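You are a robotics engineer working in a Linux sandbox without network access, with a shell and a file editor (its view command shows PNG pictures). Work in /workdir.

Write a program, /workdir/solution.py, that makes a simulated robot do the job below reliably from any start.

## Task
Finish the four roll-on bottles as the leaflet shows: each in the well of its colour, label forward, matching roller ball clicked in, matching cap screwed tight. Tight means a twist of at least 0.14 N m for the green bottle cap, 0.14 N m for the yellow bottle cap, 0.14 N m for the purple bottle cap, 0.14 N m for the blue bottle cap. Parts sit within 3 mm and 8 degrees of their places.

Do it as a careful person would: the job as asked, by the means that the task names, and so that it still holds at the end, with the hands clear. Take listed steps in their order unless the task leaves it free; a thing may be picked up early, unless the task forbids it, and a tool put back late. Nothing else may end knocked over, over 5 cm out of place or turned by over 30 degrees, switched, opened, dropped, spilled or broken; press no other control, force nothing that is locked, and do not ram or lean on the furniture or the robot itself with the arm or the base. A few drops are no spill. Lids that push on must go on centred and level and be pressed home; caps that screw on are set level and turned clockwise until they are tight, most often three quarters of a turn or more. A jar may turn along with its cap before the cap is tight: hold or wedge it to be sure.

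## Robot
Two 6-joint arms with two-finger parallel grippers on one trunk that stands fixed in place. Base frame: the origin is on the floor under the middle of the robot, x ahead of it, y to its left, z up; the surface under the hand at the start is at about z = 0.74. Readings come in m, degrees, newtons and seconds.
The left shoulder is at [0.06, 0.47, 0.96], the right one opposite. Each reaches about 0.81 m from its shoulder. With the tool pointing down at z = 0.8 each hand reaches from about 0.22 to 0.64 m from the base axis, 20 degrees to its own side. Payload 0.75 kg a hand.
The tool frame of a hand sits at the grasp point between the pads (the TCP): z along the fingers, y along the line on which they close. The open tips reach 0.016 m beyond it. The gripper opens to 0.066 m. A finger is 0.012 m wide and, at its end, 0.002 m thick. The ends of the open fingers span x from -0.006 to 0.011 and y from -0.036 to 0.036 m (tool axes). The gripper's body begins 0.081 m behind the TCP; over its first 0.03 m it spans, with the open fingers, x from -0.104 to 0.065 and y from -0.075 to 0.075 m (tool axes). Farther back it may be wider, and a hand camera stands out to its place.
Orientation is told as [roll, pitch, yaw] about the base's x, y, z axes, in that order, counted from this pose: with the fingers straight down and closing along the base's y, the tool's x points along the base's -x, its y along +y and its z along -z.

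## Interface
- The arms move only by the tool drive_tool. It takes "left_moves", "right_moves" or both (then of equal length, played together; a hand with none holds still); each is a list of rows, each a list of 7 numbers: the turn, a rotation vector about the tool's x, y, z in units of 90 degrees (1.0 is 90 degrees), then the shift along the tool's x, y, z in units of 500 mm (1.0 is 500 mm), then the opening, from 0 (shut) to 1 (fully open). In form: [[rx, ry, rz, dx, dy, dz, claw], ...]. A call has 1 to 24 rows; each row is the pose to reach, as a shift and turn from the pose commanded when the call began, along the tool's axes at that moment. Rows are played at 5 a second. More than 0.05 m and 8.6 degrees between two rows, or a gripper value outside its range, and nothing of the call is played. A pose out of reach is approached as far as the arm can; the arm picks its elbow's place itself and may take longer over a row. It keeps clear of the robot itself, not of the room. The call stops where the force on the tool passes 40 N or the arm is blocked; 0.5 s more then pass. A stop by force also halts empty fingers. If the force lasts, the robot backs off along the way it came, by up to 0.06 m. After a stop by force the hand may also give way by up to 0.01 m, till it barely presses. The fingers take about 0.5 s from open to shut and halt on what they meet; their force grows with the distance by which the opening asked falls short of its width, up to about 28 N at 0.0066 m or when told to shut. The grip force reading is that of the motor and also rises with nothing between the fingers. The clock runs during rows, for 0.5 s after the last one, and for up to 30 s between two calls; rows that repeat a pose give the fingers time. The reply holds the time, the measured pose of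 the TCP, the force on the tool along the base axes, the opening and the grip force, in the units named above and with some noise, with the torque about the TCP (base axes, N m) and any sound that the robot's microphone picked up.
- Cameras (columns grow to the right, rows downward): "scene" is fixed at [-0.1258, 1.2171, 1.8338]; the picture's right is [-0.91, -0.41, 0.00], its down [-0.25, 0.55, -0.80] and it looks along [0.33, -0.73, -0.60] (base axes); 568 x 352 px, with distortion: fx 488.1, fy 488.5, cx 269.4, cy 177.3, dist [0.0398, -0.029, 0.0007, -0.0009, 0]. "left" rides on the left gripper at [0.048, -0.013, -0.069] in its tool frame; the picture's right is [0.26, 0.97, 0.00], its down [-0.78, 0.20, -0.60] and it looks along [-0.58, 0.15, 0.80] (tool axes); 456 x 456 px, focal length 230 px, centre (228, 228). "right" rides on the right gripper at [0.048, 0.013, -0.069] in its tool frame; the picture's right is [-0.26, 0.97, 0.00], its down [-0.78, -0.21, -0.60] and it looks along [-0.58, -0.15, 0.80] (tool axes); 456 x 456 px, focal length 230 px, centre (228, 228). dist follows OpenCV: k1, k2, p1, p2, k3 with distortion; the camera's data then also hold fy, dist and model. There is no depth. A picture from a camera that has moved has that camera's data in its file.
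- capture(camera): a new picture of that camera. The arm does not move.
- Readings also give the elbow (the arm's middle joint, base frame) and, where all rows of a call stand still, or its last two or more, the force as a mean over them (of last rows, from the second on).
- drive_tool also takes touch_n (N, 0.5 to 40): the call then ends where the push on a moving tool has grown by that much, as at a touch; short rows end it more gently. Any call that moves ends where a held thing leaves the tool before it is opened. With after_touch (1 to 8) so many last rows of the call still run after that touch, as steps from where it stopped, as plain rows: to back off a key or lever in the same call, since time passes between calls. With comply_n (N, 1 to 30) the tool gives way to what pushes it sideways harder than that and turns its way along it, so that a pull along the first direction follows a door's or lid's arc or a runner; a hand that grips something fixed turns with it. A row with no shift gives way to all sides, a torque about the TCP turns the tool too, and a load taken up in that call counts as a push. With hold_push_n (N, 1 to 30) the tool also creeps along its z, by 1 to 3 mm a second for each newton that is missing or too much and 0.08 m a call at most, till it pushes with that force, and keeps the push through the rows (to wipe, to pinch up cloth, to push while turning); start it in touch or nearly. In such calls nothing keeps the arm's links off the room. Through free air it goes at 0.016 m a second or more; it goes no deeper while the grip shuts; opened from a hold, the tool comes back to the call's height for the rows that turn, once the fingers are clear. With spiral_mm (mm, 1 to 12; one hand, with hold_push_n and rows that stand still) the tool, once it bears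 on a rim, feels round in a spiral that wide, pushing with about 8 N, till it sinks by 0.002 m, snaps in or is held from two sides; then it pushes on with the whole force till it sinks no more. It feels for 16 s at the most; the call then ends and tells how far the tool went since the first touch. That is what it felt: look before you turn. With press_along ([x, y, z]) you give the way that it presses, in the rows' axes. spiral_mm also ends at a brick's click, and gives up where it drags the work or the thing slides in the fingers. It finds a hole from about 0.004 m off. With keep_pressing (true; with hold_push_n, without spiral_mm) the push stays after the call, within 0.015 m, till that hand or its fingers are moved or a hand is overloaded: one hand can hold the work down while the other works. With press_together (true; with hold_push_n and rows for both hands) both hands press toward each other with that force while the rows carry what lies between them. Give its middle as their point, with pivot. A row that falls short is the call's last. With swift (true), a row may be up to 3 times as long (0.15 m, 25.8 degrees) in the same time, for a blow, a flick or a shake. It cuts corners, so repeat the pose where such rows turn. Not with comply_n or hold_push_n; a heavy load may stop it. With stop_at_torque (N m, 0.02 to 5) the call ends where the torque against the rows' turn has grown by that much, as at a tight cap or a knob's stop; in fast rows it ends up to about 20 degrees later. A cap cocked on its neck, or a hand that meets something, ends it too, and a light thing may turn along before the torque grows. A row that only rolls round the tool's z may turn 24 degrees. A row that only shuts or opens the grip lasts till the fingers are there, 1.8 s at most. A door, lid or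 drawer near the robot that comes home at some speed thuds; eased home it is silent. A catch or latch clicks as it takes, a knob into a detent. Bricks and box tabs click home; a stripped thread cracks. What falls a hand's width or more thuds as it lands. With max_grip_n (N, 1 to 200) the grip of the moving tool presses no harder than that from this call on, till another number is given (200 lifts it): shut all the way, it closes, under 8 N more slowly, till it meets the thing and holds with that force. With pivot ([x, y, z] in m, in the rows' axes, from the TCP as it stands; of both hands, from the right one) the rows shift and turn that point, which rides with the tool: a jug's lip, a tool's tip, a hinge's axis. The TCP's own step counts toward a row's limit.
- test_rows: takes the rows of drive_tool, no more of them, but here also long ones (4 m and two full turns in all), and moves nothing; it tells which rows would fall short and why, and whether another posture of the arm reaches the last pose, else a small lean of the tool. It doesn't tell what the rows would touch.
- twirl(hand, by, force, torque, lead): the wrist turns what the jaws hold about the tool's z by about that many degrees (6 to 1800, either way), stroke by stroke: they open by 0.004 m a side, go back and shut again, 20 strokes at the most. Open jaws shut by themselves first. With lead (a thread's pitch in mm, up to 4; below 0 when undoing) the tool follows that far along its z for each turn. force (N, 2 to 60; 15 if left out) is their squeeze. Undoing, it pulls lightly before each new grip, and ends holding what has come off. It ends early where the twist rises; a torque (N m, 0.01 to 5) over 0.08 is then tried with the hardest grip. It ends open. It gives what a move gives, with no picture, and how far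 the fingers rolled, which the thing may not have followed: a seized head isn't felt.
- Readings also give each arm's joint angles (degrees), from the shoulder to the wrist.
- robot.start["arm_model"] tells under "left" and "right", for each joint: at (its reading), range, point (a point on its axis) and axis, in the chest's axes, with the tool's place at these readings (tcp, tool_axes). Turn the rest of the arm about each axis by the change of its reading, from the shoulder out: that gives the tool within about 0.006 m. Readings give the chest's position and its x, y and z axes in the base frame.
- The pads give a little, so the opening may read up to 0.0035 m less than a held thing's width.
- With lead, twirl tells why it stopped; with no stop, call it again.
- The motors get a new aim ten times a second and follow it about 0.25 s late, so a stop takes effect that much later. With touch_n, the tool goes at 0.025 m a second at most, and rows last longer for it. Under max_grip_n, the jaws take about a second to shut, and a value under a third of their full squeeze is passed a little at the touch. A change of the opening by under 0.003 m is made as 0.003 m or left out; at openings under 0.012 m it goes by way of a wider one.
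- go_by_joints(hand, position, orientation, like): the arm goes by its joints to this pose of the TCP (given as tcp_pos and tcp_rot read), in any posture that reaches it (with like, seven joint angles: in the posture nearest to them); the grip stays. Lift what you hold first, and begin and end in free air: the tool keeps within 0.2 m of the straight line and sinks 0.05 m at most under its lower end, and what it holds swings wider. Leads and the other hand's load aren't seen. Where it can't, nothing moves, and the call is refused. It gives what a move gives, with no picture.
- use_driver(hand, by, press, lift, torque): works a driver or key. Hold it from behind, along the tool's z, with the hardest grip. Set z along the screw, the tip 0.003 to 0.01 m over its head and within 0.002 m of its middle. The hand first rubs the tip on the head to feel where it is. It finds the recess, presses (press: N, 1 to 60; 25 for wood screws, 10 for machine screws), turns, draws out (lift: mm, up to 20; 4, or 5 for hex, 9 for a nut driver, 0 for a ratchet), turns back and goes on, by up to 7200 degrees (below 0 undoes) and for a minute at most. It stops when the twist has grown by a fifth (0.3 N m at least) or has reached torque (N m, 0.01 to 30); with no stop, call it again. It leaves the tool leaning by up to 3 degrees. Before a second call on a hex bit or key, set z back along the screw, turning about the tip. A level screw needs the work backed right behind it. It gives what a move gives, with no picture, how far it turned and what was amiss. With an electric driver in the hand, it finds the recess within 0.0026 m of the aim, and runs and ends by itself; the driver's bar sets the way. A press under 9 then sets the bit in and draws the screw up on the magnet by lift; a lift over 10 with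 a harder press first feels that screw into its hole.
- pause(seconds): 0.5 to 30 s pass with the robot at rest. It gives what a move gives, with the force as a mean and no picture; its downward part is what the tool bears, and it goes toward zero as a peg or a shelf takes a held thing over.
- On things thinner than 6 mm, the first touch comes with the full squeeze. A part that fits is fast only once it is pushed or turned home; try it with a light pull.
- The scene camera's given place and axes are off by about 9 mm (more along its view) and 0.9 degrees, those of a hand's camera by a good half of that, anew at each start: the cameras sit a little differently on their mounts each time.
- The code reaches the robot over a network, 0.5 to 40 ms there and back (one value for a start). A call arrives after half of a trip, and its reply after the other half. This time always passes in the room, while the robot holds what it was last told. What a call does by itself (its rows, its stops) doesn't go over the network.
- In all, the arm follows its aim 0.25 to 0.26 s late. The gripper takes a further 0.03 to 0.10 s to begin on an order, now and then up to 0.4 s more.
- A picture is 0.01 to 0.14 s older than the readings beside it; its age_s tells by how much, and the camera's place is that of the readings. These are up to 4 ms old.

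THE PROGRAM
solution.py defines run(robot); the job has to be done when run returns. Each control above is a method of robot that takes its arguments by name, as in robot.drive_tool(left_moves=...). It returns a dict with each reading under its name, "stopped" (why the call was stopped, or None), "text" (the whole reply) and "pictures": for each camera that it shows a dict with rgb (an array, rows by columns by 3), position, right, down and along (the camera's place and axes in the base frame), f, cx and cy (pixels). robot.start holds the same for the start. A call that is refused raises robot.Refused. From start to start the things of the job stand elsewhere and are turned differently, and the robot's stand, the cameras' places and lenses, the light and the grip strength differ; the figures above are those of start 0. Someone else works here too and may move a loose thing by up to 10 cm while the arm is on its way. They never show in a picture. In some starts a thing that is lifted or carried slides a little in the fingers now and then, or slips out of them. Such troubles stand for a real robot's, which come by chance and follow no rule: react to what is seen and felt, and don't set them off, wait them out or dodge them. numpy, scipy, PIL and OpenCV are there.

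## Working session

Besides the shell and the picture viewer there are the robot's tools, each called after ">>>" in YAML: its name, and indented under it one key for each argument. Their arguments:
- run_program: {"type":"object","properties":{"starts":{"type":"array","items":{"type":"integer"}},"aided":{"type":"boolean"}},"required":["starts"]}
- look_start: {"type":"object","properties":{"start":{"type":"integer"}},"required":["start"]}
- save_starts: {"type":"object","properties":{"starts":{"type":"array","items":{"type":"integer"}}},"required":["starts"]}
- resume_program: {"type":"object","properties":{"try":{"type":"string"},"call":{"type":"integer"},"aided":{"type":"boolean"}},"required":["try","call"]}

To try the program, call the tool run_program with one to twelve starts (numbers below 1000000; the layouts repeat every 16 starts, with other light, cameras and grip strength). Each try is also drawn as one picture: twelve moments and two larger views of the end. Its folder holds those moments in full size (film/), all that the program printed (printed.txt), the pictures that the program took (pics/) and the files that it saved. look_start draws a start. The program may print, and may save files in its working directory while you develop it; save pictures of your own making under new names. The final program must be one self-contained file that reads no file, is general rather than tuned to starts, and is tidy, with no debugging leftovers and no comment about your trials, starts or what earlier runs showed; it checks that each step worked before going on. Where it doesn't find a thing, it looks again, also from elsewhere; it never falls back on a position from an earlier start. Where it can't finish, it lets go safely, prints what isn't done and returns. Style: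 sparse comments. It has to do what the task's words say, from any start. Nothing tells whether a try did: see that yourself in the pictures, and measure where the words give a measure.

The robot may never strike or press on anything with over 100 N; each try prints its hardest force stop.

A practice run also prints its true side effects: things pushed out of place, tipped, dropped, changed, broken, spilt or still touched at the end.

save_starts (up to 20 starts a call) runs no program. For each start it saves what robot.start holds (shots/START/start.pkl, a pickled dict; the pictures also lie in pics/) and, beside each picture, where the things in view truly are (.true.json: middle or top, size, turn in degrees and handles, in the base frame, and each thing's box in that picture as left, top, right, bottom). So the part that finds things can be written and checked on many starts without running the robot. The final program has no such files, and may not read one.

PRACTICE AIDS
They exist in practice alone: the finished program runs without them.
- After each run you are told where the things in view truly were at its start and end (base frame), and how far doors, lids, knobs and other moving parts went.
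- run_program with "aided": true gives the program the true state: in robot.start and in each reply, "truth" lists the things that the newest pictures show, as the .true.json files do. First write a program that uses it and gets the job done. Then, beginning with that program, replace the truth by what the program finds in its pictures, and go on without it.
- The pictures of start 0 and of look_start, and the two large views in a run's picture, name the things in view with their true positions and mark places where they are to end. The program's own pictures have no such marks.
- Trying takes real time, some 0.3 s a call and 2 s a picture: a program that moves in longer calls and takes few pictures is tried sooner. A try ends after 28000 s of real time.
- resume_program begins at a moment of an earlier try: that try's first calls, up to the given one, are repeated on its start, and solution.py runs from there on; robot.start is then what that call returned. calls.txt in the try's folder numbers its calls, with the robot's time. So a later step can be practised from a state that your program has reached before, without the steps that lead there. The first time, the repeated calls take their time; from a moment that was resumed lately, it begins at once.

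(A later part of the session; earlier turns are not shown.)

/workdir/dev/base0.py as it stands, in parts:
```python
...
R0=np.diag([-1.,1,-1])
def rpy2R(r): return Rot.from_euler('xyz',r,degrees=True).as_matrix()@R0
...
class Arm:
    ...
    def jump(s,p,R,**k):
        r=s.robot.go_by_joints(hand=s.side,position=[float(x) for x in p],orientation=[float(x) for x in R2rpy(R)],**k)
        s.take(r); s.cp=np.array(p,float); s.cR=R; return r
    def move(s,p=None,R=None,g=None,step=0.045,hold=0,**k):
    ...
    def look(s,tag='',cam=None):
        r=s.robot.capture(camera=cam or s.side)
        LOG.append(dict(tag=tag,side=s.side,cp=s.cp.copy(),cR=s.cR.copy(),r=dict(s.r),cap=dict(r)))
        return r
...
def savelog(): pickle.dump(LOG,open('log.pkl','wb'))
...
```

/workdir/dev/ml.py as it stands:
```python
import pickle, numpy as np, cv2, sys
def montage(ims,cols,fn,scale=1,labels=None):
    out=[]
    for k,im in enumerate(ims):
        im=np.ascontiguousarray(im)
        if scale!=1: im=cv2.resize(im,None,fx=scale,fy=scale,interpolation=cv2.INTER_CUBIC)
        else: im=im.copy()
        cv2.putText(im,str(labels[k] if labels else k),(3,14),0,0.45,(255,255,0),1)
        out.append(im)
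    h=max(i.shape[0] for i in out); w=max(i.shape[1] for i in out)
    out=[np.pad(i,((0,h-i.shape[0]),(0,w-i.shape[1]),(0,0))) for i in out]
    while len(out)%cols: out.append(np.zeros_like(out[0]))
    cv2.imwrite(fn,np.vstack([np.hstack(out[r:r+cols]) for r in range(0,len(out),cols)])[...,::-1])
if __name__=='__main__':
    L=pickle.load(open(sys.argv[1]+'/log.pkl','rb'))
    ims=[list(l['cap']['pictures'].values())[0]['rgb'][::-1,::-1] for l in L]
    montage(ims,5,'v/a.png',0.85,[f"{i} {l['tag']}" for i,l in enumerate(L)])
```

View /workdir/v/a.png

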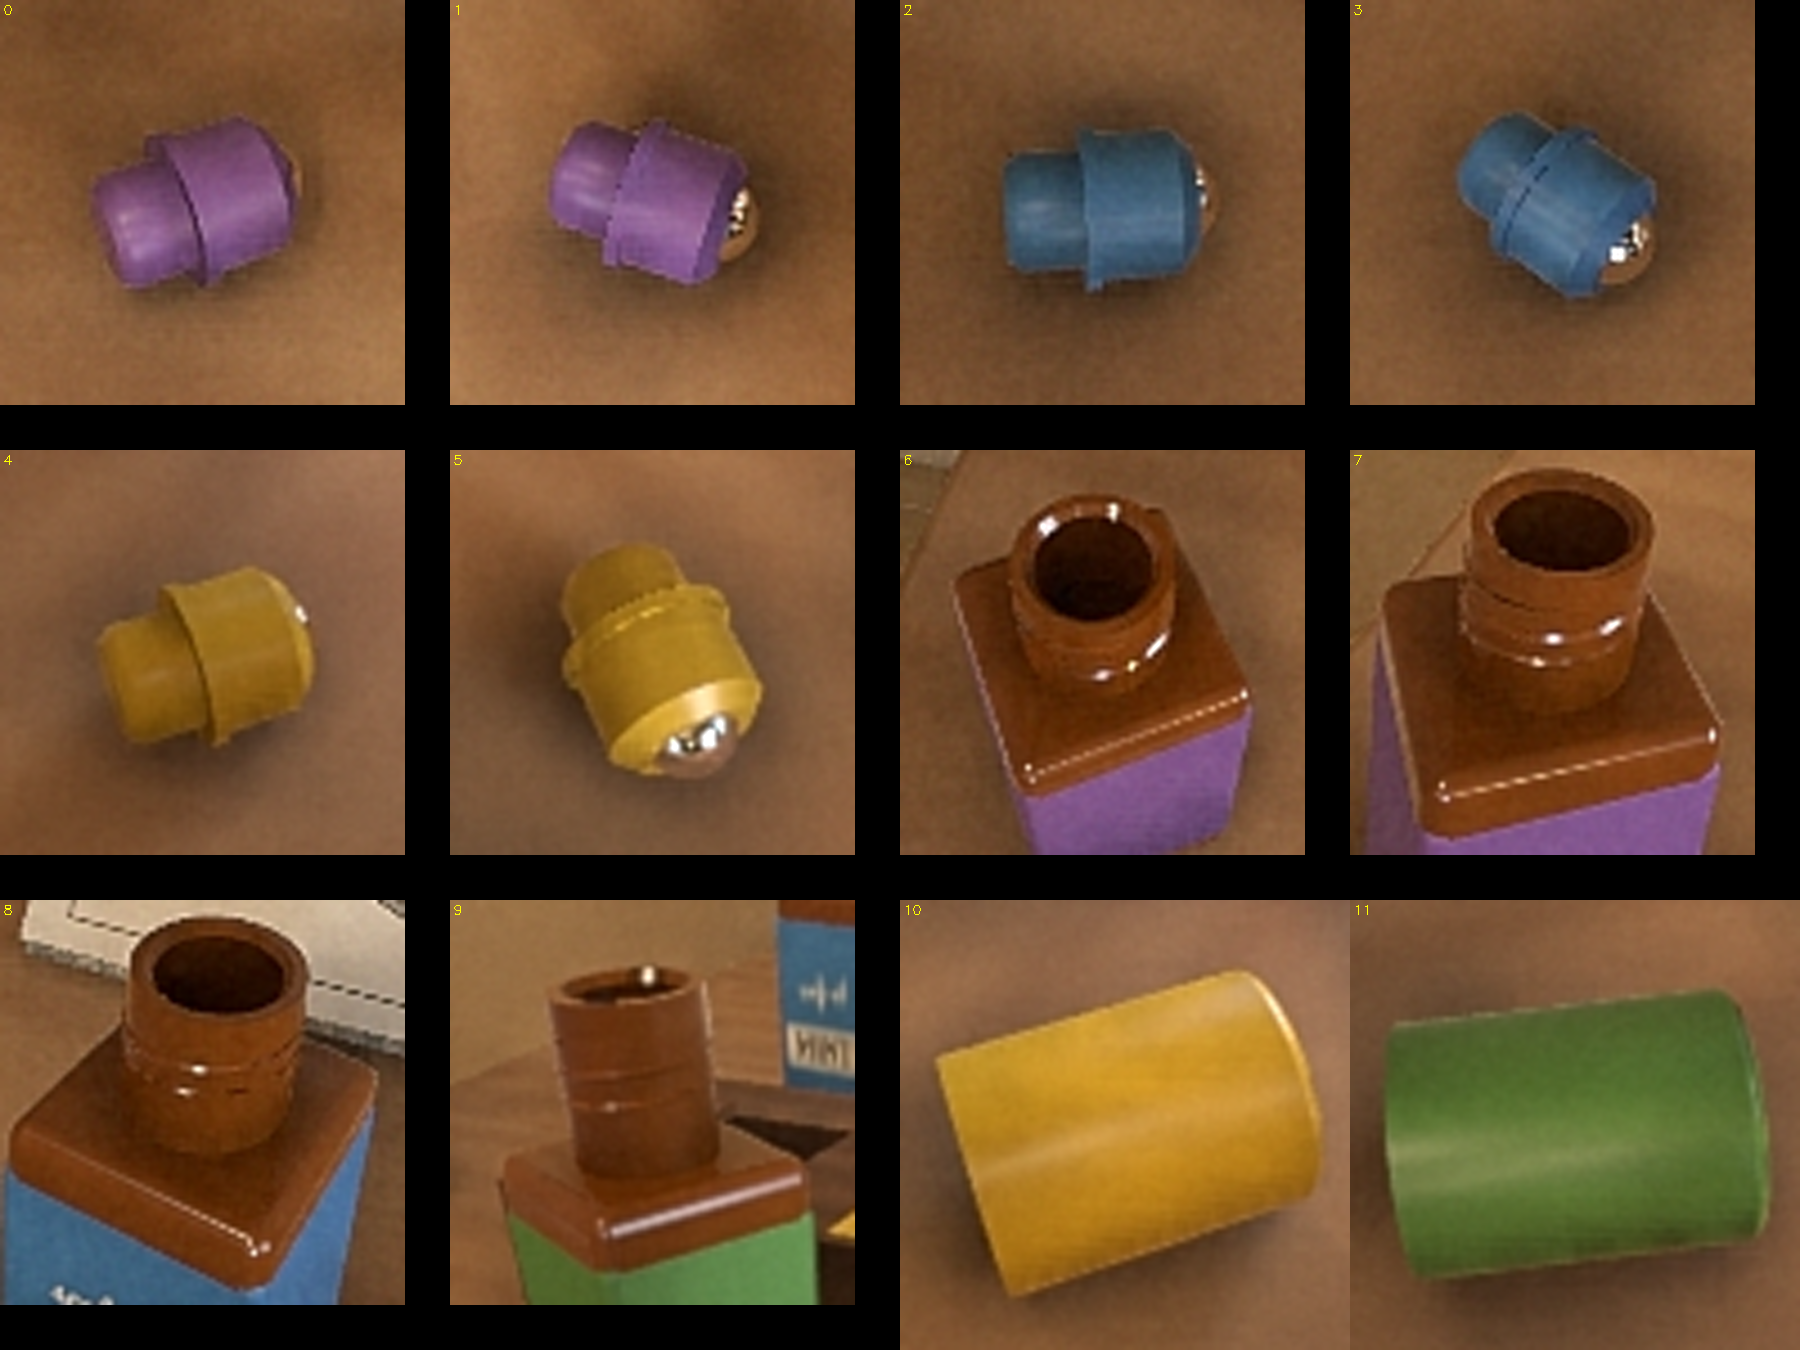

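```bash
cd /workdir; cat > dev/kin.py <<'E'
def Rz(a): c,s=np.cos(a),np.sin(a); return np.array([[c,-s,0],[s,c,0],[0,0,1.]])
def Ry(a): c,s=np.cos(a),np.sin(a); return np.array([[c,0,s],[0,1.,0],[-s,0,c]])
def Rx(a): c,s=np.cos(a),np.sin(a); return np.array([[1.,0,0],[0,c,-s],[0,s,c]])
SG={'left':-1,'right':1}
L1,A1,L2,L3=np.hypot(.3,.05955),np.arctan2(.05955,.3),.3,.1997
def shoulder(side): return np.array([.06,-.47*SG[side],.96])
def q6(side,q):
    s=SG[side]; q=np.radians(q); return np.array([s*q[0],q[1],q[3],s*q[4],q[5],s*q[6]])
def fk(side,q):
    A=Rz(q[0]); e=shoulder(side)+A@Ry(q[1]+A1)[:,2]*L1
    B=A@Ry(q[1]+q[2]); w=e+B[:,2]*L2
    R=B@Rz(q[3])@Ry(q[4])@Rz(q[5])
    return w+R[:,2]*L3,R
LO=np.radians([-175,-104,2,-175,-105,-175]); HI=np.radians([175,70,178,175,126,175])
def ik(side,p,R,flip=False):
    w=p-R[:,2]*L3-shoulder(side); d=np.linalg.norm(w)
    if d>L1+L2: return None
    a=np.arctan2(w[1],w[0]); b=np.arccos((d*d-L1*L1-L2*L2)/(2*L1*L2))
    u=np.arctan2(np.hypot(w[0],w[1]),w[2])-np.arctan2(L2*np.sin(b),L1+L2*np.cos(b))
    M=(Rz(a)@Ry(u+b)).T@R; s=-1 if flip else 1
    return np.array([a,u-A1,b+A1,np.arctan2(s*M[1,2],s*M[0,2]),s*np.arccos(np.clip(M[2,2],-1,1)),np.arctan2(s*M[2,1],-s*M[2,0])])
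E
cat > dev/t1.py <<'E'
exec(open('dev/base0.py').read()); exec(open('dev/kin.py').read())
L=pickle.load(open('runs/004_start0/log.pkl','rb'))
np.set_printoptions(precision=2,suppress=True,linewidth=200)
for l in L:
    s=l['side']; r=l['r']; q=q6(s,r[s+'_joint angles']); p,R=fk(s,q)
    pm=np.array(r[s+'_tcp_pos']); Rm=rpy2R(r[s+'_tcp_rot'])
    P=l['cap']['pictures'][s]; Rc=np.c_[P['right'],P['down'],P['along']]
    qc=ik(s,l['cp'],l['cR'])
    print(s,(p-pm)*1000,Rot.from_matrix(R@Rm.T).as_rotvec(degrees=True),np.degrees(ik(s,pm,Rm)-q),Rm.T@(P['position']-pm)*1000,Rot.from_matrix(Rm.T@Rc).as_rotvec(degrees=True), None if qc is None else np.degrees(qc-q))
E
python3 dev/t1.py
```

```text
left [ 0.07  0.08 -0.28] [-0.05  0.1   0.  ] [-0.07 -0.02 -0.03  0.11  0.02 -0.07] [ 48.26 -12.02 -69.34] [-31.1  -23.92  72.51] [-0.04  0.01  0.14 -0.03 -0.2  -0.04]
left [ 0.25 -0.56  0.16] [-0.02 -0.03  0.04] [ 0.03 -0.04  0.12 -0.   -0.04  0.07] [ 48.04 -12.7  -68.74] [-31.17 -23.9   72.45] [ 0.33  0.2   0.55  0.2  -0.15  0.23]
left [ 0.09 -0.44  0.18] [ 0.01 -0.02 -0.13] [ 0.04 -0.03  0.1  -0.03 -0.07 -0.07] [ 47.95 -12.23 -69.21] [-31.26 -23.92  72.5 ] [ 0.03  0.7   0.15  0.4  -0.15 -0.37]
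left [-0.28  0.25 -0.43] [0.08 0.06 0.03] [ 0.01 -0.04 -0.02 -0.06 -0.03  0.07] [ 48.26 -12.2  -69.27] [-31.16 -23.91  72.45] [ 0.09 -0.1   0.52  0.4  -0.12 -0.11]
left [ 0.06 -0.38  0.37] [-0.03 -0.01 -0.01] [ 0.03  0.02  0.05  0.03 -0.04 -0.  ] [ 48.57 -12.81 -69.29] [-31.08 -23.97  72.41] [ 0.09  0.4   0.82  0.5  -1.02 -0.21]
left [-0.17 -0.49  0.16] [-0.04  0.06 -0.1 ] [ 0.04 -0.01  0.06  0.07 -0.09 -0.1 ] [ 47.81 -11.93 -69.49] [-31.22 -23.92  72.48] [ 0.09  0.4   0.42  0.7  -0.62 -0.31]
left [-0.01 -0.45  0.06] [-0.03  0.06 -0.03] [ 0.03 -0.05  0.09  0.08 -0.07 -0.06] [ 48.16 -12.32 -69.05] [-31.1  -23.87  72.48] [-0.25  0.55  0.58  0.4  -0.63 -0.45]
left [-0.47 -0.03  0.11] [-0.04  0.07 -0.09] [ 0.01  0.1  -0.06  0.18  0.07 -0.23] [ 48.08 -11.88 -69.75] [-31.08 -23.98  72.5 ] [-0.22  0.72  0.19  0.56 -0.02  0.03]
left [-0.21 -0.22 -0.28] [ 0.08  0.02 -0.09] [ 0.05 -0.09  0.13 -0.05 -0.1  -0.04] [ 48.3  -12.46 -69.14] [-31.16 -23.88  72.5 ] [ 0.22 -0.22  1.25  0.2  -0.92  0.12]
left [ 0.19 -0.    0.36] [0.   0.03 0.  ] [-0.02 -0.    0.1   0.09 -0.1  -0.11] [ 48.35 -12.22 -69.59] [-31.11 -23.9   72.45] [-0.03  0.21  0.88  0.96 -0.79 -0.89]
left [-0.55 -0.15  0.47] [ 0.01  0.02 -0.13] [ 0.05  0.09 -0.07  0.01 -0.03 -0.08] [ 48.6  -12.17 -69.36] [-31.16 -23.9   72.52] [ 0.17  0.07  0.23 -0.2  -0.1  -0.13]
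left [-0.34 -0.04  0.07] [-0.01  0.04 -0.17] [ 0.01  0.51 -1.01  0.05  0.49 -0.14] [ 48.31 -11.85 -69.2 ] [-31.11 -23.94  72.49] None
right [-0.49  0.28 -0.03] [0.03 0.06 0.03] [-0.04 -0.    0.   -0.08 -0.01  0.03] [ 47.7   13.36 -68.49] [-25.57 -33.34 100.84] [-0.06  0.02 -0.47  0.2  -0.05 -0.06]
right [-0.35  0.32  0.47] [0.02 0.04 0.06] [-0.04  0.04  0.03 -0.05 -0.08  0.06] [ 47.44  12.49 -68.81] [-25.72 -33.26 100.82] [-0.06 -0.18 -0.27  0.1  -0.05 -0.16]
right [0.   0.29 0.18] [ 0.01 -0.03  0.14] [-0.02 -0.01  0.07  0.03 -0.02  0.11] [ 47.58  13.72 -68.71] [-25.63 -33.34 100.77] [ 0.07 -0.49  0.3   0.1  -0.41  0.37]
right [-0.14  0.5   0.6 ] [ 0.01 -0.04  0.14] [-0.05  0.    0.12  0.03 -0.1   0.08] [ 46.76  12.77 -68.86] [-25.73 -33.27 100.81] [-0.03 -0.39  0.4   0.1  -0.61 -0.23]
right [-0.01  0.05  0.13] [-0.04  0.02  0.06] [-0.01 -0.03  0.08  0.03 -0.09  0.04] [ 47.02  13.34 -68.98] [-25.63 -33.32 100.84] [ 0.21  0.01 -0.9  -0.1   0.19  0.31]
```

```bash
cd /workdir; cat > dev/e2.py <<'E'
def cam_of(side,p,R):
    sg=SG[side]; return p+R@np.array([.048,.013*sg,-.069]), R@np.array([[-.26*sg,.97,0],[-.78,-.2*sg,-.6],[-.58,-.15*sg,.8]]).T
def run(robot):
    rng=np.random.default_rng(int(robot.start['left_tcp_pos'][0]*1e4))
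    A={s:Arm(robot,s) for s in SG}
    T={t['name']:t for t in robot.start['truth']}
    rk=T['bottle rack']; c=np.array(rk['centre']); u=np.array([np.cos(np.radians(rk['yaw'])),np.sin(np.radians(rk['yaw'])),0])
    park=lambda s:(np.array([.25,-.42*SG[s],1.02]),rpy2R([0,0,0]))
    steps=[]
    for s in SG: A[s].jump(*park(s))
    for s in SG:
        a=A[s]; poses=[]
        while len(poses)<26:
            p=np.array([rng.uniform(.25,.6),-SG[s]*rng.uniform(-.1,.33),rng.uniform(.86,.98)])
            az=np.arctan2(*(p-shoulder(s))[1::-1]); 
            R=Rz(az+rng.uniform(-1.3,1.3))@Ry(-np.radians(rng.choice([0,0,-20,15,30,45,60])))@R0
            if rng.random()<.4: R=R@Rz(rng.uniform(-1.5,1.5))
            q=ik(s,p,R)
            if q is None or (q<LO+.1).any() or (q>HI-.1).any() or q[2]<.45 or q[4]<.35 or abs(q[3])>1.9: continue
            cp,cR=cam_of(s,p,R)
            X=(np.array([c+u*k for k in(-.08,0,.08)])-cp)@cR
            if (X[:,2]<.05).any() or (np.abs(X[:,0]/X[:,2])>.9).any() or (X[:,1]/X[:,2]>.0).any() or (X[:,1]/X[:,2]<-.85).any(): continue
            if (p+R@[-.104,0,-.1])[0]>.62: continue
            poses.append((p,R,q))
        cur=ik(s,a.cp,a.cR)
        while poses:
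            k=int(np.argmin([np.abs(q-cur).max() for _,_,q in poses])); p,R,q=poses.pop(k)
            n=int(np.abs(q-cur).max()/np.radians(25))+1
            for i in range(1,n+1):
                pp,RR=fk(s,cur+(q-cur)*i/n); a.move(pp,RR,hold=2 if i==n else 0)
            cur=q; a.look('rack')
            if not poses or len(poses)==13:
                for k,d in enumerate(list(range(1,13))+list(range(10,-14,-2))):
                    qc=q+np.radians(.12*d); a.move(*fk(s,qc)); steps.append((s,qc,dict(a.r)))
                    if k in(11,17,23): a.look('step')
        q=ik(s,*park(s)); n=6
        for i in range(1,n+1):
            pp,RR=fk(s,cur+(q-cur)*i/n); pp[2]=max(pp[2],.95); a.move(pp,RR)
    savelog(); pickle.dump(steps,open('steps.pkl','wb'))
E
cat dev/base0.py dev/kin.py dev/e2.py > solution.py
```

```text
(no output)
```

>>> run_program:
  starts: [0,2,9]
  aided: true

```text
start 0: the program ran to its end; ended at 210 s after 272 calls; force stops 0; side effects: none; picture: runs/005_start0/film.png
truly, at the start (base frame, m): bottle rack middle [0.466, 0.049, 0.756], turned -91.0 degrees; green roll-on bottle middle [0.382, 0.087, 0.777], turned -26.0 degrees; yellow roll-on bottle middle [0.431, -0.139, 0.777], turned 155.0 degrees; purple roll-on bottle middle [0.322, 0.28, 0.777], turned 37.0 degrees; blue roll-on bottle middle [0.558, 0.153, 0.777], turned -100.0 degrees; green roller ball insert middle [0.571, -0.195, 0.748], turned -18.0 degrees; green bottle cap middle [0.509, -0.134, 0.752], turned 77.0 degrees; yellow roller ball insert middle [0.309, -0.077, 0.749], turned -117.0 degrees; yellow bottle cap middle [0.308, 0.012, 0.752], turned 50.0 degrees; purple roller ball insert middle [0.37, 0.171, 0.749], turned -48.0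 degrees; purple bottle cap middle [0.331, -0.264, 0.752], turned -41.0 degrees; blue roller ball insert middle [0.497, 0.268, 0.748], turned -138.0 degrees; blue bottle cap middle [0.563, -0.267, 0.752], turned 157.0 degrees; roller holder middle [0.575, 0.01, 0.746], turned -90.0 degrees; brass collar middle [0.435, -0.335, 0.747], turned -90.0 degrees; warmer chimney middle [0.34, -0.37, 0.767], turned -90.0 degrees
truly, at the end (base frame, m): bottle rack middle [0.466, 0.049, 0.756], turned -91.0 degrees; green roll-on bottle middle [0.382, 0.087, 0.777], turned -26.0 degrees; yellow roll-on bottle middle [0.431, -0.139, 0.777], turned 155.0 degrees; purple roll-on bottle middle [0.322, 0.28, 0.777], turned 37.0 degrees; blue roll-on bottle middle [0.558, 0.153, 0.777], turned -100.0 degrees; green roller ball insert middle [0.571, -0.195, 0.748], turned -18.0 degrees; green bottle cap middle [0.509, -0.134, 0.752], turned 77.0 degrees; yellow roller ball insert middle [0.309, -0.077, 0.749], turned -117.0 degrees; yellow bottle cap middle [0.308, 0.012, 0.752], turned 50.0 degrees; purple bottle cap middle [0.331, -0.264, 0.752], turned -41.0 degrees; blue roller ball insert middle [0.497, 0.268, 0.748], turned -138.0 degrees; blue bottle cap middle [0.563, -0.267, 0.752], turned 157.0 degrees; warmer chimney middle [0.34, -0.37, 0.767], turned -90.0 degrees; tea light middle [0.33, -0.46, 0.748], turned -90.0 degrees; brass collar middle [0.435, -0.335, 0.747], turned -90.0 degrees; warmer base middle [0.45, -0.44, 0.747], turned -90.0 degrees

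start 2: the program ran to its end; ended at 223 s after 274 calls; force stops 0; side effects: none; picture: runs/005_start2/film.png
truly, at the start (base frame, m): bottle rack middle [0.438, 0.088, 0.756], turned -89.0 degrees; green roll-on bottle middle [0.572, 0.252, 0.777], turned -157.0 degrees; yellow roll-on bottle middle [0.41, 0.317, 0.777], turned 21.0 degrees; purple roll-on bottle middle [0.52, 0.131, 0.777], turned 160.0 degrees; blue roll-on bottle middle [0.352, 0.148, 0.777], turned 52.0 degrees; green roller ball insert middle [0.525, 0.34, 0.748], turned -128.0 degrees; green bottle cap middle [0.486, -0.209, 0.752], turned -117.0 degrees; yellow roller ball insert middle [0.301, 0.107, 0.749], turned -29.0 degrees; yellow bottle cap middle [0.376, -0.212, 0.752], turned -11.0 degrees; purple roller ball insert middle [0.282, -0.061, 0.749], turned 97.0 degrees; purple bottle cap middle [0.38, -0.087, 0.752], turned -92.0 degrees; blue roller ball insert middle [0.348, 0.011, 0.748], turned 147.0 degrees; blue bottle cap middle [0.503, -0.083, 0.752], turned 109.0 degrees; warmer chimney middle [0.34, -0.32, 0.767], turned -90.0 degrees; brass collar middle [0.435, -0.285, 0.747], turned -90.0 degrees; tea light middle [0.33, -0.41, 0.748], turned -90.0 degrees
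truly, at the end (base frame, m): bottle rack middle [0.438, 0.088, 0.756], turned -89.0 degrees; green roll-on bottle middle [0.572, 0.252, 0.777], turned -157.0 degrees; yellow roll-on bottle middle [0.41, 0.317, 0.777], turned 21.0 degrees; purple roll-on bottle middle [0.52, 0.131, 0.777], turned 160.0 degrees; blue roll-on bottle middle [0.352, 0.148, 0.777], turned 52.0 degrees; green roller ball insert middle [0.525, 0.34, 0.748], turned -128.0 degrees; green bottle cap middle [0.486, -0.209, 0.752], turned -117.0 degrees; yellow roller ball insert middle [0.301, 0.107, 0.749], turned -29.0 degrees; yellow bottle cap middle [0.376, -0.212, 0.752], turned -11.0 degrees; purple bottle cap middle [0.38, -0.087, 0.752], turned -92.0 degrees; blue roller ball insert middle [0.348, 0.011, 0.748], turned 147.0 degrees; blue bottle cap middle [0.503, -0.083, 0.752], turned 109.0 degrees; tea light middle [0.33, -0.41, 0.748], turned -90.0 degrees; warmer chimney middle [0.34, -0.32, 0.767], turned -90.0 degrees; warmer base middle [0.45, -0.39, 0.747], turned -90.0 degrees; brass collar middle [0.435, -0.285, 0.747], turned -90.0 degrees

start 9: the program ran to its end; ended at 221 s after 271 calls; force stops 0; side effects: none; picture: runs/005_start9/film.png
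truly, at the start (base frame, m): bottle rack middle [0.411, 0.003, 0.756], turned 176.0 degrees; green roll-on bottle middle [0.403, 0.241, 0.777], turned -118.0 degrees; yellow roll-on bottle middle [0.289, 0.169, 0.777], turned -68.0 degrees; purple roll-on bottle middle [0.377, -0.093, 0.777], turned 152.0 degrees; blue roll-on bottle middle [0.566, 0.225, 0.777], turned -90.0 degrees; green roller ball insert middle [0.546, 0.135, 0.748], turned 161.0 degrees; green bottle cap middle [0.427, -0.236, 0.752], turned 47.0 degrees; yellow roller ball insert middle [0.498, -0.272, 0.749], turned -50.0 degrees; yellow bottle cap middle [0.31, -0.095, 0.752], turned -98.0 degrees; purple roller ball insert middle [0.422, 0.115, 0.749], turned -93.0 degrees; purple bottle cap middle [0.534, -0.208, 0.752], turned -44.0 degrees; blue roller ball insert middle [0.461, -0.086, 0.748], turned 100.0 degrees; blue bottle cap middle [0.55, -0.263, 0.752], turned -23.0 degrees; brass collar middle [0.435, -0.385, 0.747], turned -90.0 degrees; warmer chimney middle [0.34, -0.42, 0.767], turned -90.0 degrees; melting cup middle [0.54, -0.415, 0.762], turned -90.0 degrees
truly, at the end (base frame, m): bottle rack middle [0.411, 0.003, 0.756], turned 176.0 degrees; green roll-on bottle middle [0.403, 0.241, 0.777], turned -118.0 degrees; purple roll-on bottle middle [0.377, -0.093, 0.777], turned 152.0 degrees; blue roll-on bottle middle [0.566, 0.225, 0.777], turned -90.0 degrees; green roller ball insert middle [0.546, 0.135, 0.748], turned 161.0 degrees; green bottle cap middle [0.427, -0.236, 0.752], turned 47.0 degrees; yellow roller ball insert middle [0.498, -0.272, 0.749], turned -50.0 degrees; purple roller ball insert middle [0.422, 0.115, 0.749], turned -93.0 degrees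; purple bottle cap middle [0.534, -0.208, 0.752], turned -44.0 degrees; blue roller ball insert middle [0.461, -0.086, 0.748], turned 100.0 degrees; blue bottle cap middle [0.55, -0.263, 0.752], turned -23.0 degrees; warmer chimney middle [0.34, -0.42, 0.767], turned -90.0 degrees; tea light middle [0.33, -0.51, 0.748], turned -90.0 degrees; brass collar middle [0.435, -0.385, 0.747], turned -90.0 degrees; warmer base middle [0.45, -0.49, 0.747], turned -90.0 degrees; melting cup middle [0.54, -0.415, 0.762], turned -90.0 degrees
```

```bash
cd /workdir; ls -la --time-style=full-iso runs/*/log.pkl
```

```text
-rw-r--r-- 1 agent agent 10728172 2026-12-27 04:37:12.433060261 +0000 runs/004_start0/log.pkl
-rw-r--r-- 1 agent agent 40399097 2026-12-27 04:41:32.525048581 +0000 runs/005_start0/log.pkl
-rw-r--r-- 1 agent agent 40399517 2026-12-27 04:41:33.633048531 +0000 runs/005_start2/log.pkl
-rw-r--r-- 1 agent agent 40398570 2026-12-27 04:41:32.173048597 +0000 runs/005_start9/log.pkl
```

```bash
cd /workdir; df -h . | tail -1; cat > dev/t2.py <<'E'
exec(open('dev/base0.py').read()); exec(open('dev/kin.py').read())
np.set_printoptions(precision=2,suppress=True,linewidth=200,sign=' ',floatmode='fixed')
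for st,sl in ((0,slice(0,24)),(9,slice(48,72))):
    S=pickle.load(open(f'runs/005_start{st}/steps.pkl','rb'))[sl]
    q0=S[0][1]; print(st,S[0][0],np.degrees(q0))
    for s,qc,r in S:
        q=ik(s,np.array(r[s+'_tcp_pos']),rpy2R(r[s+'_tcp_rot']))
        print('%5.2f'%np.degrees(qc-q0)[0],np.degrees(q-q0),np.degrees(q6(s,r[s+'_joint angles'])-q0),r[s+'_ft_force'])
E
python3 dev/t2.py; python3 - <<'E'
import sys,pickle
sys.path.insert(0,'/workdir/dev')
from ml import montage
L=[l for l in pickle.load(open('/workdir/runs/005_start2/log.pkl','rb')) if l['tag']=='rack'][::2]
montage([l['cap']['pictures'][l['side']]['rgb'][::-1,::-1] for l in L][:24],6,'/workdir/v/a.png',.66)
E
```

```text
/dev/vda        252G  1.6G   80G   2% /
0 left [-35.34  37.66  56.94   0.12  85.75   2.88]
 0.00 [-0.22  1.77  0.57  0.00 -0.10 -0.25] [-0.26  1.84  0.56 -0.02 -0.05 -0.18] [8.5, -6.9, -0.6]
 0.12 [-0.18  1.71  0.70  0.02  0.14 -0.11] [-0.16  1.74  0.56  0.08  0.25 -0.08] [-1.3, 0.6, -2.3]
 0.24 [ 0.10  1.76  0.58  0.04  0.20  0.17] [ 0.04  1.74  0.56  0.08  0.25  0.22] [2.3, -2.0, -0.8]
 0.36 [ 0.07  1.69  0.74  0.34  0.19  0.22] [ 0.14  1.74  0.56  0.28  0.35  0.22] [4.3, -3.2, -0.5]
 0.48 [ 0.38  1.84  1.14  0.29  0.25  0.43] [ 0.34  1.74  1.26  0.28  0.15  0.42] [5.9, -4.9, 0.1]
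 0.60 [ 0.38  1.72  1.20  0.51  0.60  0.42] [ 0.34  1.74  1.16  0.58  0.65  0.42] [-3.3, 2.4, -1.8]
 0.72 [ 0.42  1.73  1.14  0.71  0.63  0.44] [ 0.44  1.74  1.16  0.78  0.65  0.52] [1.6, -1.7, 0.3]
 0.84 [ 0.71  1.74  1.12  0.74  0.73  0.83] [ 0.74  1.74  1.16  0.78  0.75  0.82] [3.0, -2.2, 1.1]
 0.96 [ 0.72  1.76  1.09  0.76  0.94  0.84] [ 0.74  1.74  1.16  0.78  0.95  0.82] [1.5, -1.1, 0.5]
 1.08 [ 0.94  1.72  1.27  0.88  0.79  1.15] [ 0.94  1.74  1.16  0.88  0.95  1.12] [2.5, -1.8, 2.2]
 1.20 [ 0.94  1.73  1.36  1.11  1.07  1.14] [ 0.94  1.74  1.36  1.08  1.15  1.22] [-0.3, -0.2, 1.4]
 1.32 [ 1.09  1.80  1.68  1.15  1.07  1.29] [ 1.14  1.74  1.76  1.18  1.15  1.42] [0.2, -0.4, 0.8]
 1.08 [ 1.10  1.72  1.51  1.16  1.53  1.20] [ 1.14  1.74  1.46  1.18  1.55  1.22] [-6.3, 4.5, -1.8]
 0.84 [ 1.01  1.70  1.43  1.00  1.04  1.01] [ 0.94  1.74  1.26  1.08  1.25  1.02] [-2.6, 2.0, -0.4]
 0.60 [ 0.58  1.76  1.17  0.96  1.15  0.59] [ 0.54  1.74  1.16  0.88  1.15  0.62] [-3.1, 2.3, -0.8]
 0.36 [ 0.56  1.70  0.91  0.51  0.80  0.49] [ 0.54  1.74  0.86  0.48  0.95  0.52] [-2.0, 1.1, -1.4]
 0.12 [ 0.30  1.77  0.54  0.16  0.62  0.16] [ 0.24  1.74  0.56  0.18  0.65  0.22] [4.0, -1.6, 0.0]
-0.12 [-0.01  1.69  0.55  0.10 -0.21 -0.15] [-0.06  1.74  0.46  0.08 -0.05 -0.18] [7.4, -4.8, -0.8]
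-0.36 [-0.23  1.67  0.28 -0.43 -0.09 -0.42] [-0.26  1.74  0.16 -0.42  0.05 -0.28] [3.3, -2.6, -1.8]
-0.60 [-0.39  1.74 -0.33 -0.55 -0.05 -0.58] [-0.36  1.74 -0.24 -0.52 -0.05 -0.48] [-0.1, -0.5, -3.8]
-0.84 [-0.62  1.45 -0.36 -0.78 -0.32 -0.79] [-0.66  1.44 -0.34 -0.82 -0.25 -0.68] [1.0, -0.9, -1.7]
-1.08 [-0.80  1.43 -0.98 -1.11 -0.37 -0.84] [-0.76  1.44 -1.04 -1.12 -0.25 -0.78] [1.5, -1.0, -2.0]
-1.32 [-1.14  1.21 -1.24 -1.33 -0.50 -1.26] [-1.16  1.24 -1.24 -1.32 -0.45 -1.18] [1.6, -1.1, -1.9]
-1.56 [-1.59  0.53 -1.26 -1.36 -1.20 -1.69] [-1.56  0.54 -1.24 -1.42 -1.15 -1.68] [6.5, -4.2, -0.1]
9 right [ 22.03  -4.79 127.56  31.39  37.80 -60.97]
 0.00 [ 0.24  0.27  0.09 -0.30 -0.24  0.06] [ 0.27  0.29  0.04 -0.39 -0.20  0.17] [-0.2, 0.8, 1.0]
 0.12 [ 0.27  0.31  0.29 -0.35 -0.27  0.23] [ 0.27  0.29  0.24 -0.39 -0.20  0.17] [0.3, -0.3, 3.4]
 0.24 [ 0.25  0.43  0.42  0.37 -0.09 -0.27] [ 0.27  0.49  0.34  0.31  0.00 -0.23] [0.2, 0.7, 0.9]
 0.36 [ 0.22  0.58  0.43  0.43  0.10  0.22] [ 0.27  0.59  0.44  0.31  0.00  0.37] [-0.2, 0.1, 1.6]
 0.48 [ 0.38  0.61  0.87  0.52  0.04  0.32] [ 0.37  0.59  0.84  0.41  0.10  0.37] [0.8, -0.2, 1.3]
 0.60 [ 0.38  0.67  0.93  0.73  0.07  0.38] [ 0.37  0.69  0.84  0.71  0.20  0.37] [1.2, -0.4, 1.8]
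 0.72 [ 0.65  1.05  0.89  0.43  0.62  0.60] [ 0.67  0.99  0.84  0.31  0.70  0.67] [-1.9, -0.1, 0.8]
 0.84 [ 0.67  1.09  0.98  0.69  0.85  0.64] [ 0.67  1.19  0.94  0.61  0.90  0.67] [-0.4, 0.8, 1.6]
 0.96 [ 0.62  1.18  0.89  0.96  1.13  0.56] [ 0.67  1.19  0.94  0.91  1.10  0.67] [-0.8, 0.4, 0.5]
 1.08 [ 0.85  1.31  1.29  1.01  1.08  0.84] [ 0.87  1.29  1.24  1.01  1.10  0.87] [-0.2, -0.2, 0.8]
 1.20 [ 0.88  1.39  1.33  1.17  1.24  0.98] [ 0.87  1.49  1.24  1.21  1.20  0.87] [0.3, 0.8, 1.2]
 1.32 [ 1.35  1.44  1.55  1.03  1.17  1.53] [ 1.37  1.49  1.54  0.91  1.20  1.57] [-0.2, -0.6, 1.7]
 1.08 [ 1.29  1.42  1.58  0.86  1.20  1.52] [ 1.27  1.49  1.54  0.81  1.30  1.47] [-1.3, -0.9, -1.1]
 0.84 [ 0.95  1.48  1.50  0.92  1.04  0.54] [ 0.97  1.49  1.44  0.81  1.00  0.67] [0.0, -0.3, -0.5]
 0.60 [ 0.66  1.45  1.39  0.76  0.89  0.62] [ 0.67  1.49  1.34  0.71  1.00  0.57] [-1.4, 0.4, -2.6]
 0.36 [ 0.17  1.45  1.09  0.61  0.91  0.05] [ 0.17  1.39  1.14  0.61  0.90 -0.03] [0.2, 0.5, -2.3]
 0.12 [ 0.12  0.98  0.94 -0.07  0.38  0.01] [ 0.07  0.99  0.84 -0.19  0.50 -0.03] [1.5, -0.5, -2.5]
-0.12 [ 0.15  0.97  0.44 -0.57  0.23  0.50] [ 0.07  0.99  0.44 -0.59  0.20  0.37] [0.0, -0.2, -3.5]
-0.36 [-0.35  0.72  0.16 -0.39  0.07 -0.63] [-0.33  0.69  0.14 -0.59  0.10 -0.53] [1.3, 0.9, -1.3]
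-0.60 [-0.38  0.46  0.07 -0.67 -0.11 -0.41] [-0.43  0.49  0.04 -0.69 -0.10 -0.43] [1.1, 0.0, -2.6]
-0.84 [-0.93  0.24 -0.16 -0.74 -0.52 -0.88] [-0.93  0.29 -0.16 -0.69 -0.50 -1.03] [0.3, -0.5, -3.8]
-1.08 [-1.18  0.15 -0.42 -0.84 -0.52 -1.33] [-1.13  0.19 -0.36 -0.89 -0.60 -1.33] [1.1, 0.7, -2.2]
-1.32 [-1.29 -0.12 -0.61 -1.31 -1.02 -1.59] [-1.23 -0.11 -0.56 -1.39 -1.00 -1.53] [1.2, 0.4, -2.5]
-1.56 [-1.34 -0.20 -1.00 -1.68 -1.13 -1.36] [-1.33 -0.21 -0.96 -1.79 -1.10 -1.33] [1.1, 0.4, -3.0]
```

View /workdir/v/a.png

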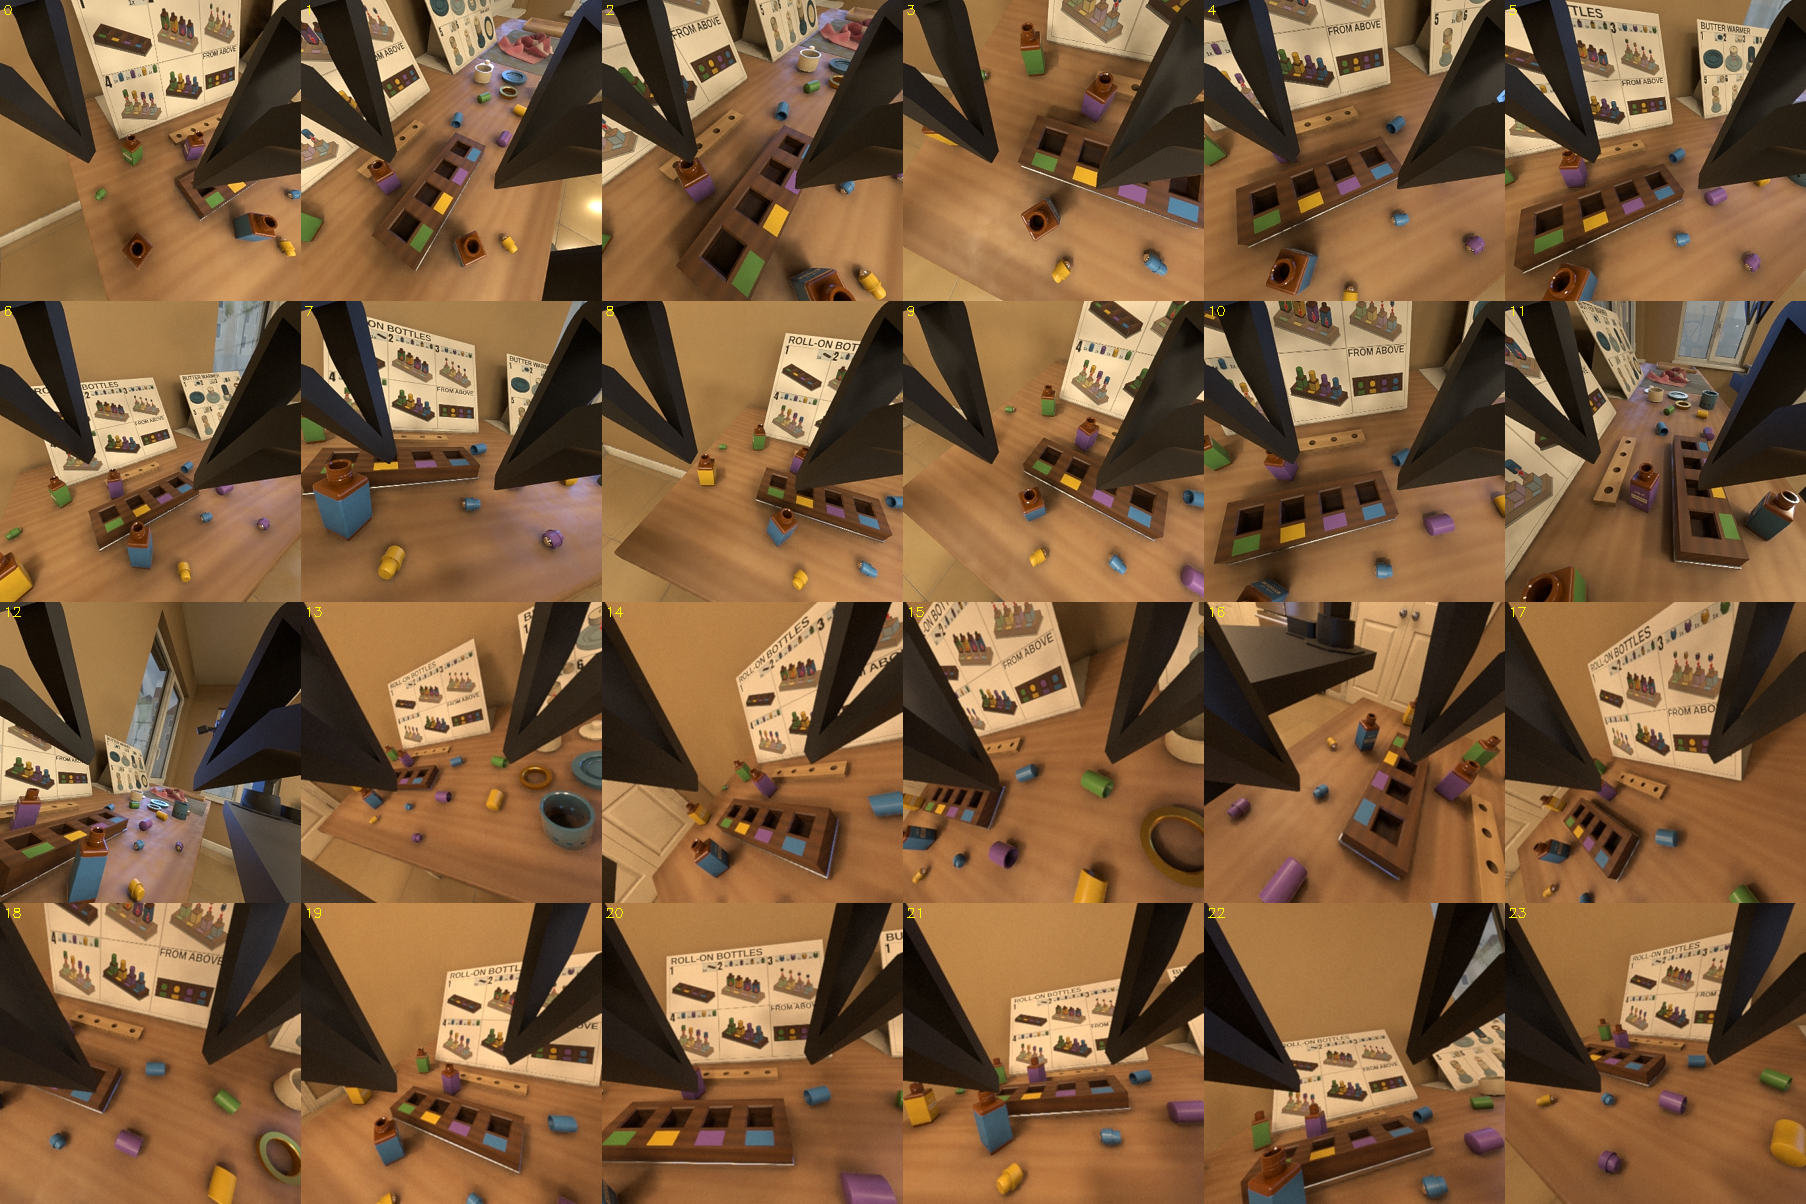

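```bash
cd /workdir; python3 - <<'E'
import sys,pickle,cv2,numpy as np
sys.path.insert(0,'/workdir/dev')
from ml import montage
L=[l for l in pickle.load(open('/workdir/runs/005_start2/log.pkl','rb')) if l['tag']=='rack'][::2]
im=L[10]['cap']['pictures']['left']['rgb']
big=cv2.resize(im[40:230,140:456],None,fx=6,fy=6,interpolation=cv2.INTER_CUBIC)
big=(255*(big/255.)**.6).astype(np.uint8)
cv2.imwrite('v/a.png',big[...,::-1])
E
```

```text
(no output)
```

View /workdir/v/a.png

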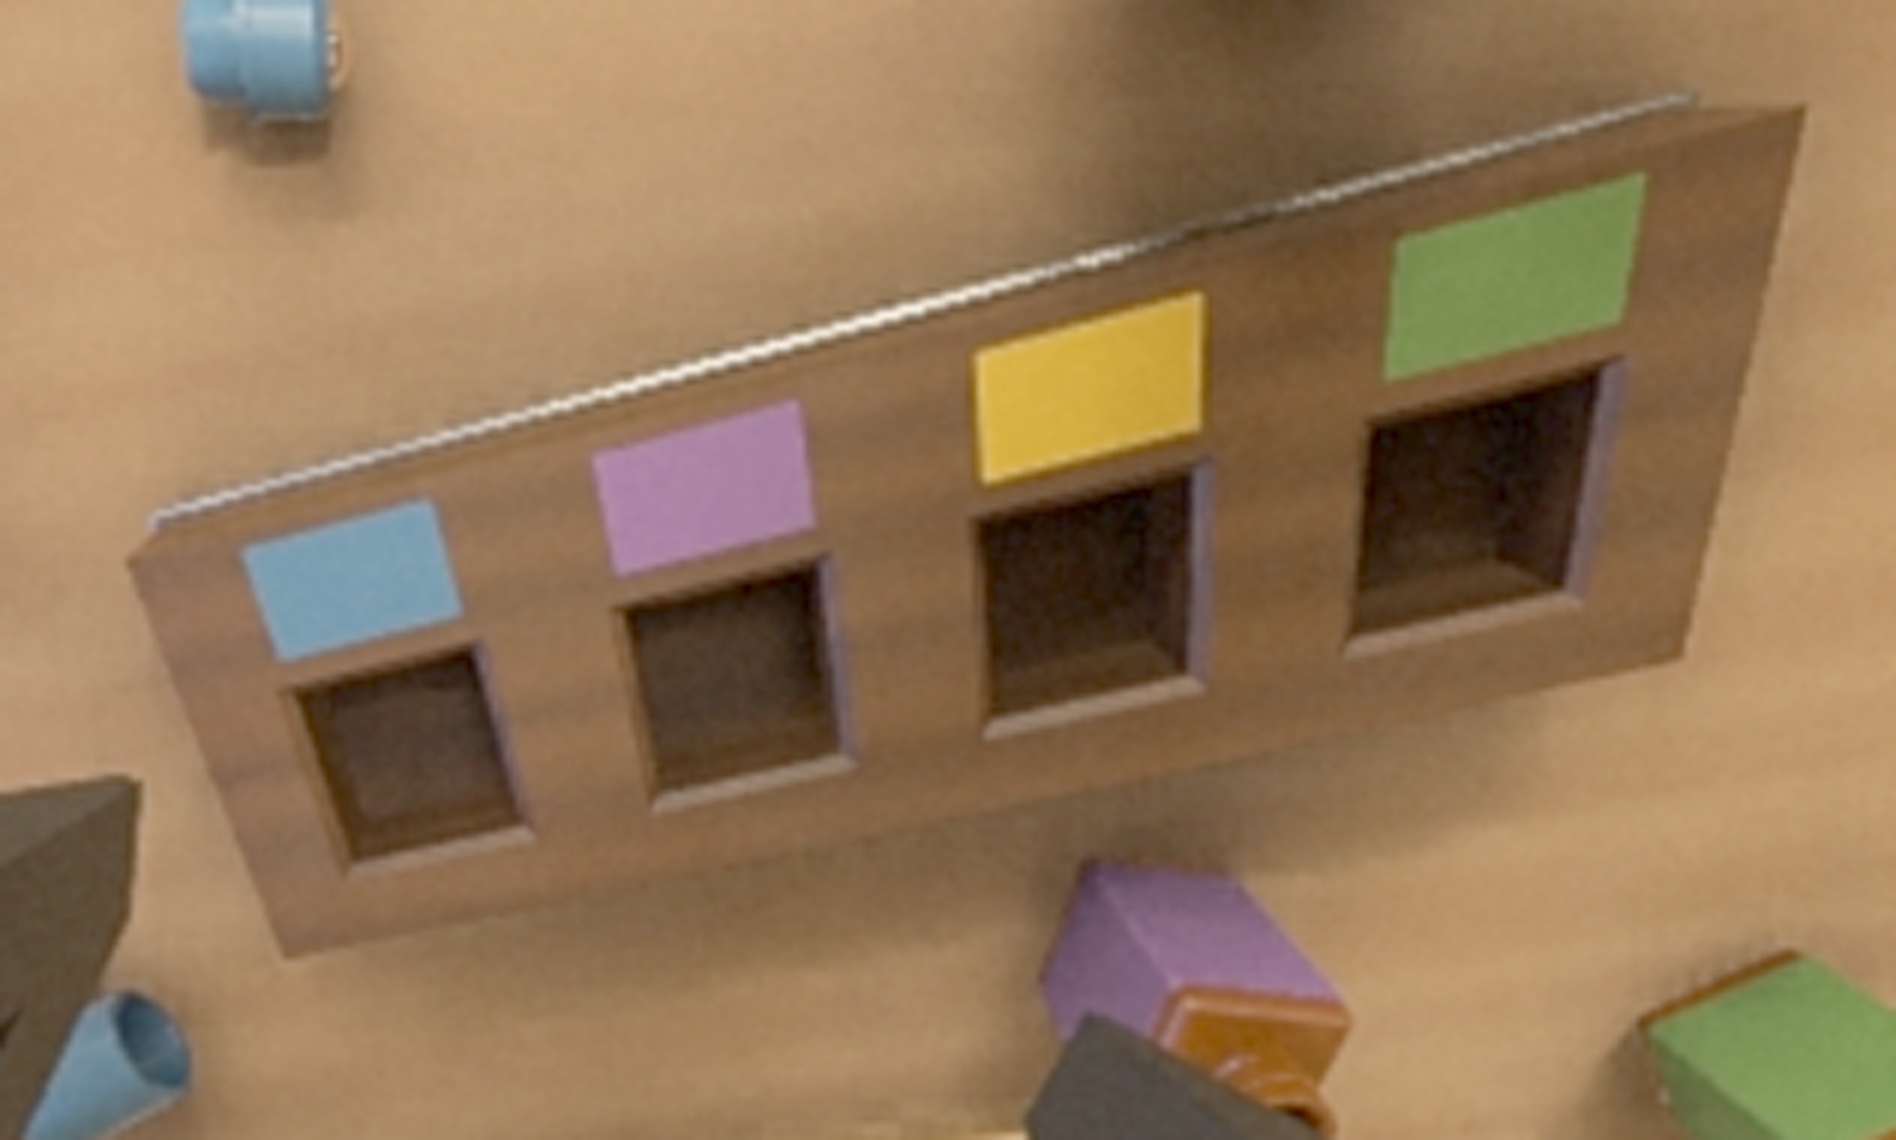

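```bash
cd /workdir; python3 - <<'E'
import numpy as np,cv2
np.set_printoptions(precision=1,suppress=True)
# rack frame: x along row (green -x .. blue +x), y backward (patches at -y)
src=np.array([(127,562),(1806,103),(1684,657),(286,960)],float)
dst=np.array([(118,-38),(-118,-38),(-118,38),(118,38)],float)
H=cv2.getPerspectiveTransform(src.astype('f4'),dst.astype('f4'))
for n,p in dict(blue=[(241,549),(429,497),(462,615),(280,661)],purple=[(592,454),(799,400),(816,526),(617,577)],yellow=[(975,354),(1203,291),(1202,429),(982,486)],green=[(1394,241),(1647,172),(1624,321),(1385,381)],wb=[(279,691),(487,638),(537,833),(347,879)],wg=[(1366,418),(1627,353),(1582,604),(1343,660)],wy=[(971,518),(1214,456),(1206,690),(985,741)],ig=[(1371,427),(1603,369),(1566,590),(1350,640)]).items():
    print(n,cv2.perspectiveTransform(np.array([p],float),H)[0].ravel())
K=np.array([[230.4,0,227.5],[0,230.4,227.5],[0,0,1]])
uv=(src+.5)/6-.5+[140,40]
ok,r,t=cv2.solvePnP(np.c_[dst,np.zeros(4)],uv,K,None)
print(cv2.projectPoints(np.c_[dst,np.zeros(4)],r,t,K,None)[0][:,0]-uv)
R=cv2.Rodrigues(r)[0]; print(-R.T@t.ravel())
E
```

```text
blue [ 99.7 -35.4  68.9 -35.5  68.8 -16.7  99.8 -16.8]
purple [ 43.4 -35.4  12.5 -35.1  12.3 -16.5  43.5 -16.5]
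yellow [-12.7 -34.9 -43.8 -35.  -44.  -16.3 -12.5 -16.2]
green [ -68.6  -34.8  -99.9  -34.9 -100.2  -16.3  -69.1  -16.5]
wb [101.7 -12.   65.9 -12.1  66.2  23.8 101.6  24.4]
wg [ -66.9  -11.9 -101.4  -11.8 -101.2   25.   -66.4   25.4]
wy [-10.6 -11.8 -45.8 -11.9 -45.5  25.2 -10.5  25.5]
ig [-67.7 -10.4 -98.5 -10.4 -98.5  22.  -67.2  22.2]
[[ 0.  -0.6]
 [ 0.2 -1.6]
 [-1.2  1.9]
 [ 1.2  0.8]]
[ 33.3 -75.8 228.2]
```

```bash
cd /workdir; cat > dev/t3.py <<'E'
import pickle,json,numpy as np,cv2,sys
sys.path.insert(0,'dev')
from ml import montage
outs=[]
for i in range(16):
    S=pickle.load(open(f'shots/{i}/start.pkl','rb'))
    for c in('left','right'):
        im=cv2.GaussianBlur(S['pictures'][c]['rgb'].astype('f4'),(0,0),.8)
        lg=np.log(im+4); u=lg[...,0]-lg[...,1]; v=lg[...,2]-lg[...,1]
        ok=im.max(2)>45
        H=np.histogram2d(v[ok],u[ok],bins=(150,100),range=[[-2,1],[-1,1]])[0]
        h=cv2.applyColorMap(np.clip(np.log1p(H)*45,0,255).astype('u1'),cv2.COLORMAP_INFERNO)[::-1,:,::-1].copy()
        h=cv2.resize(h,None,fx=2.3,fy=2.3,interpolation=0)
        h[:,115]=90; h[115,:]=90
        outs.append(h)
montage(outs,8,'v/a.png')
E
python3 dev/t3.py
```

```text
(no output)
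```

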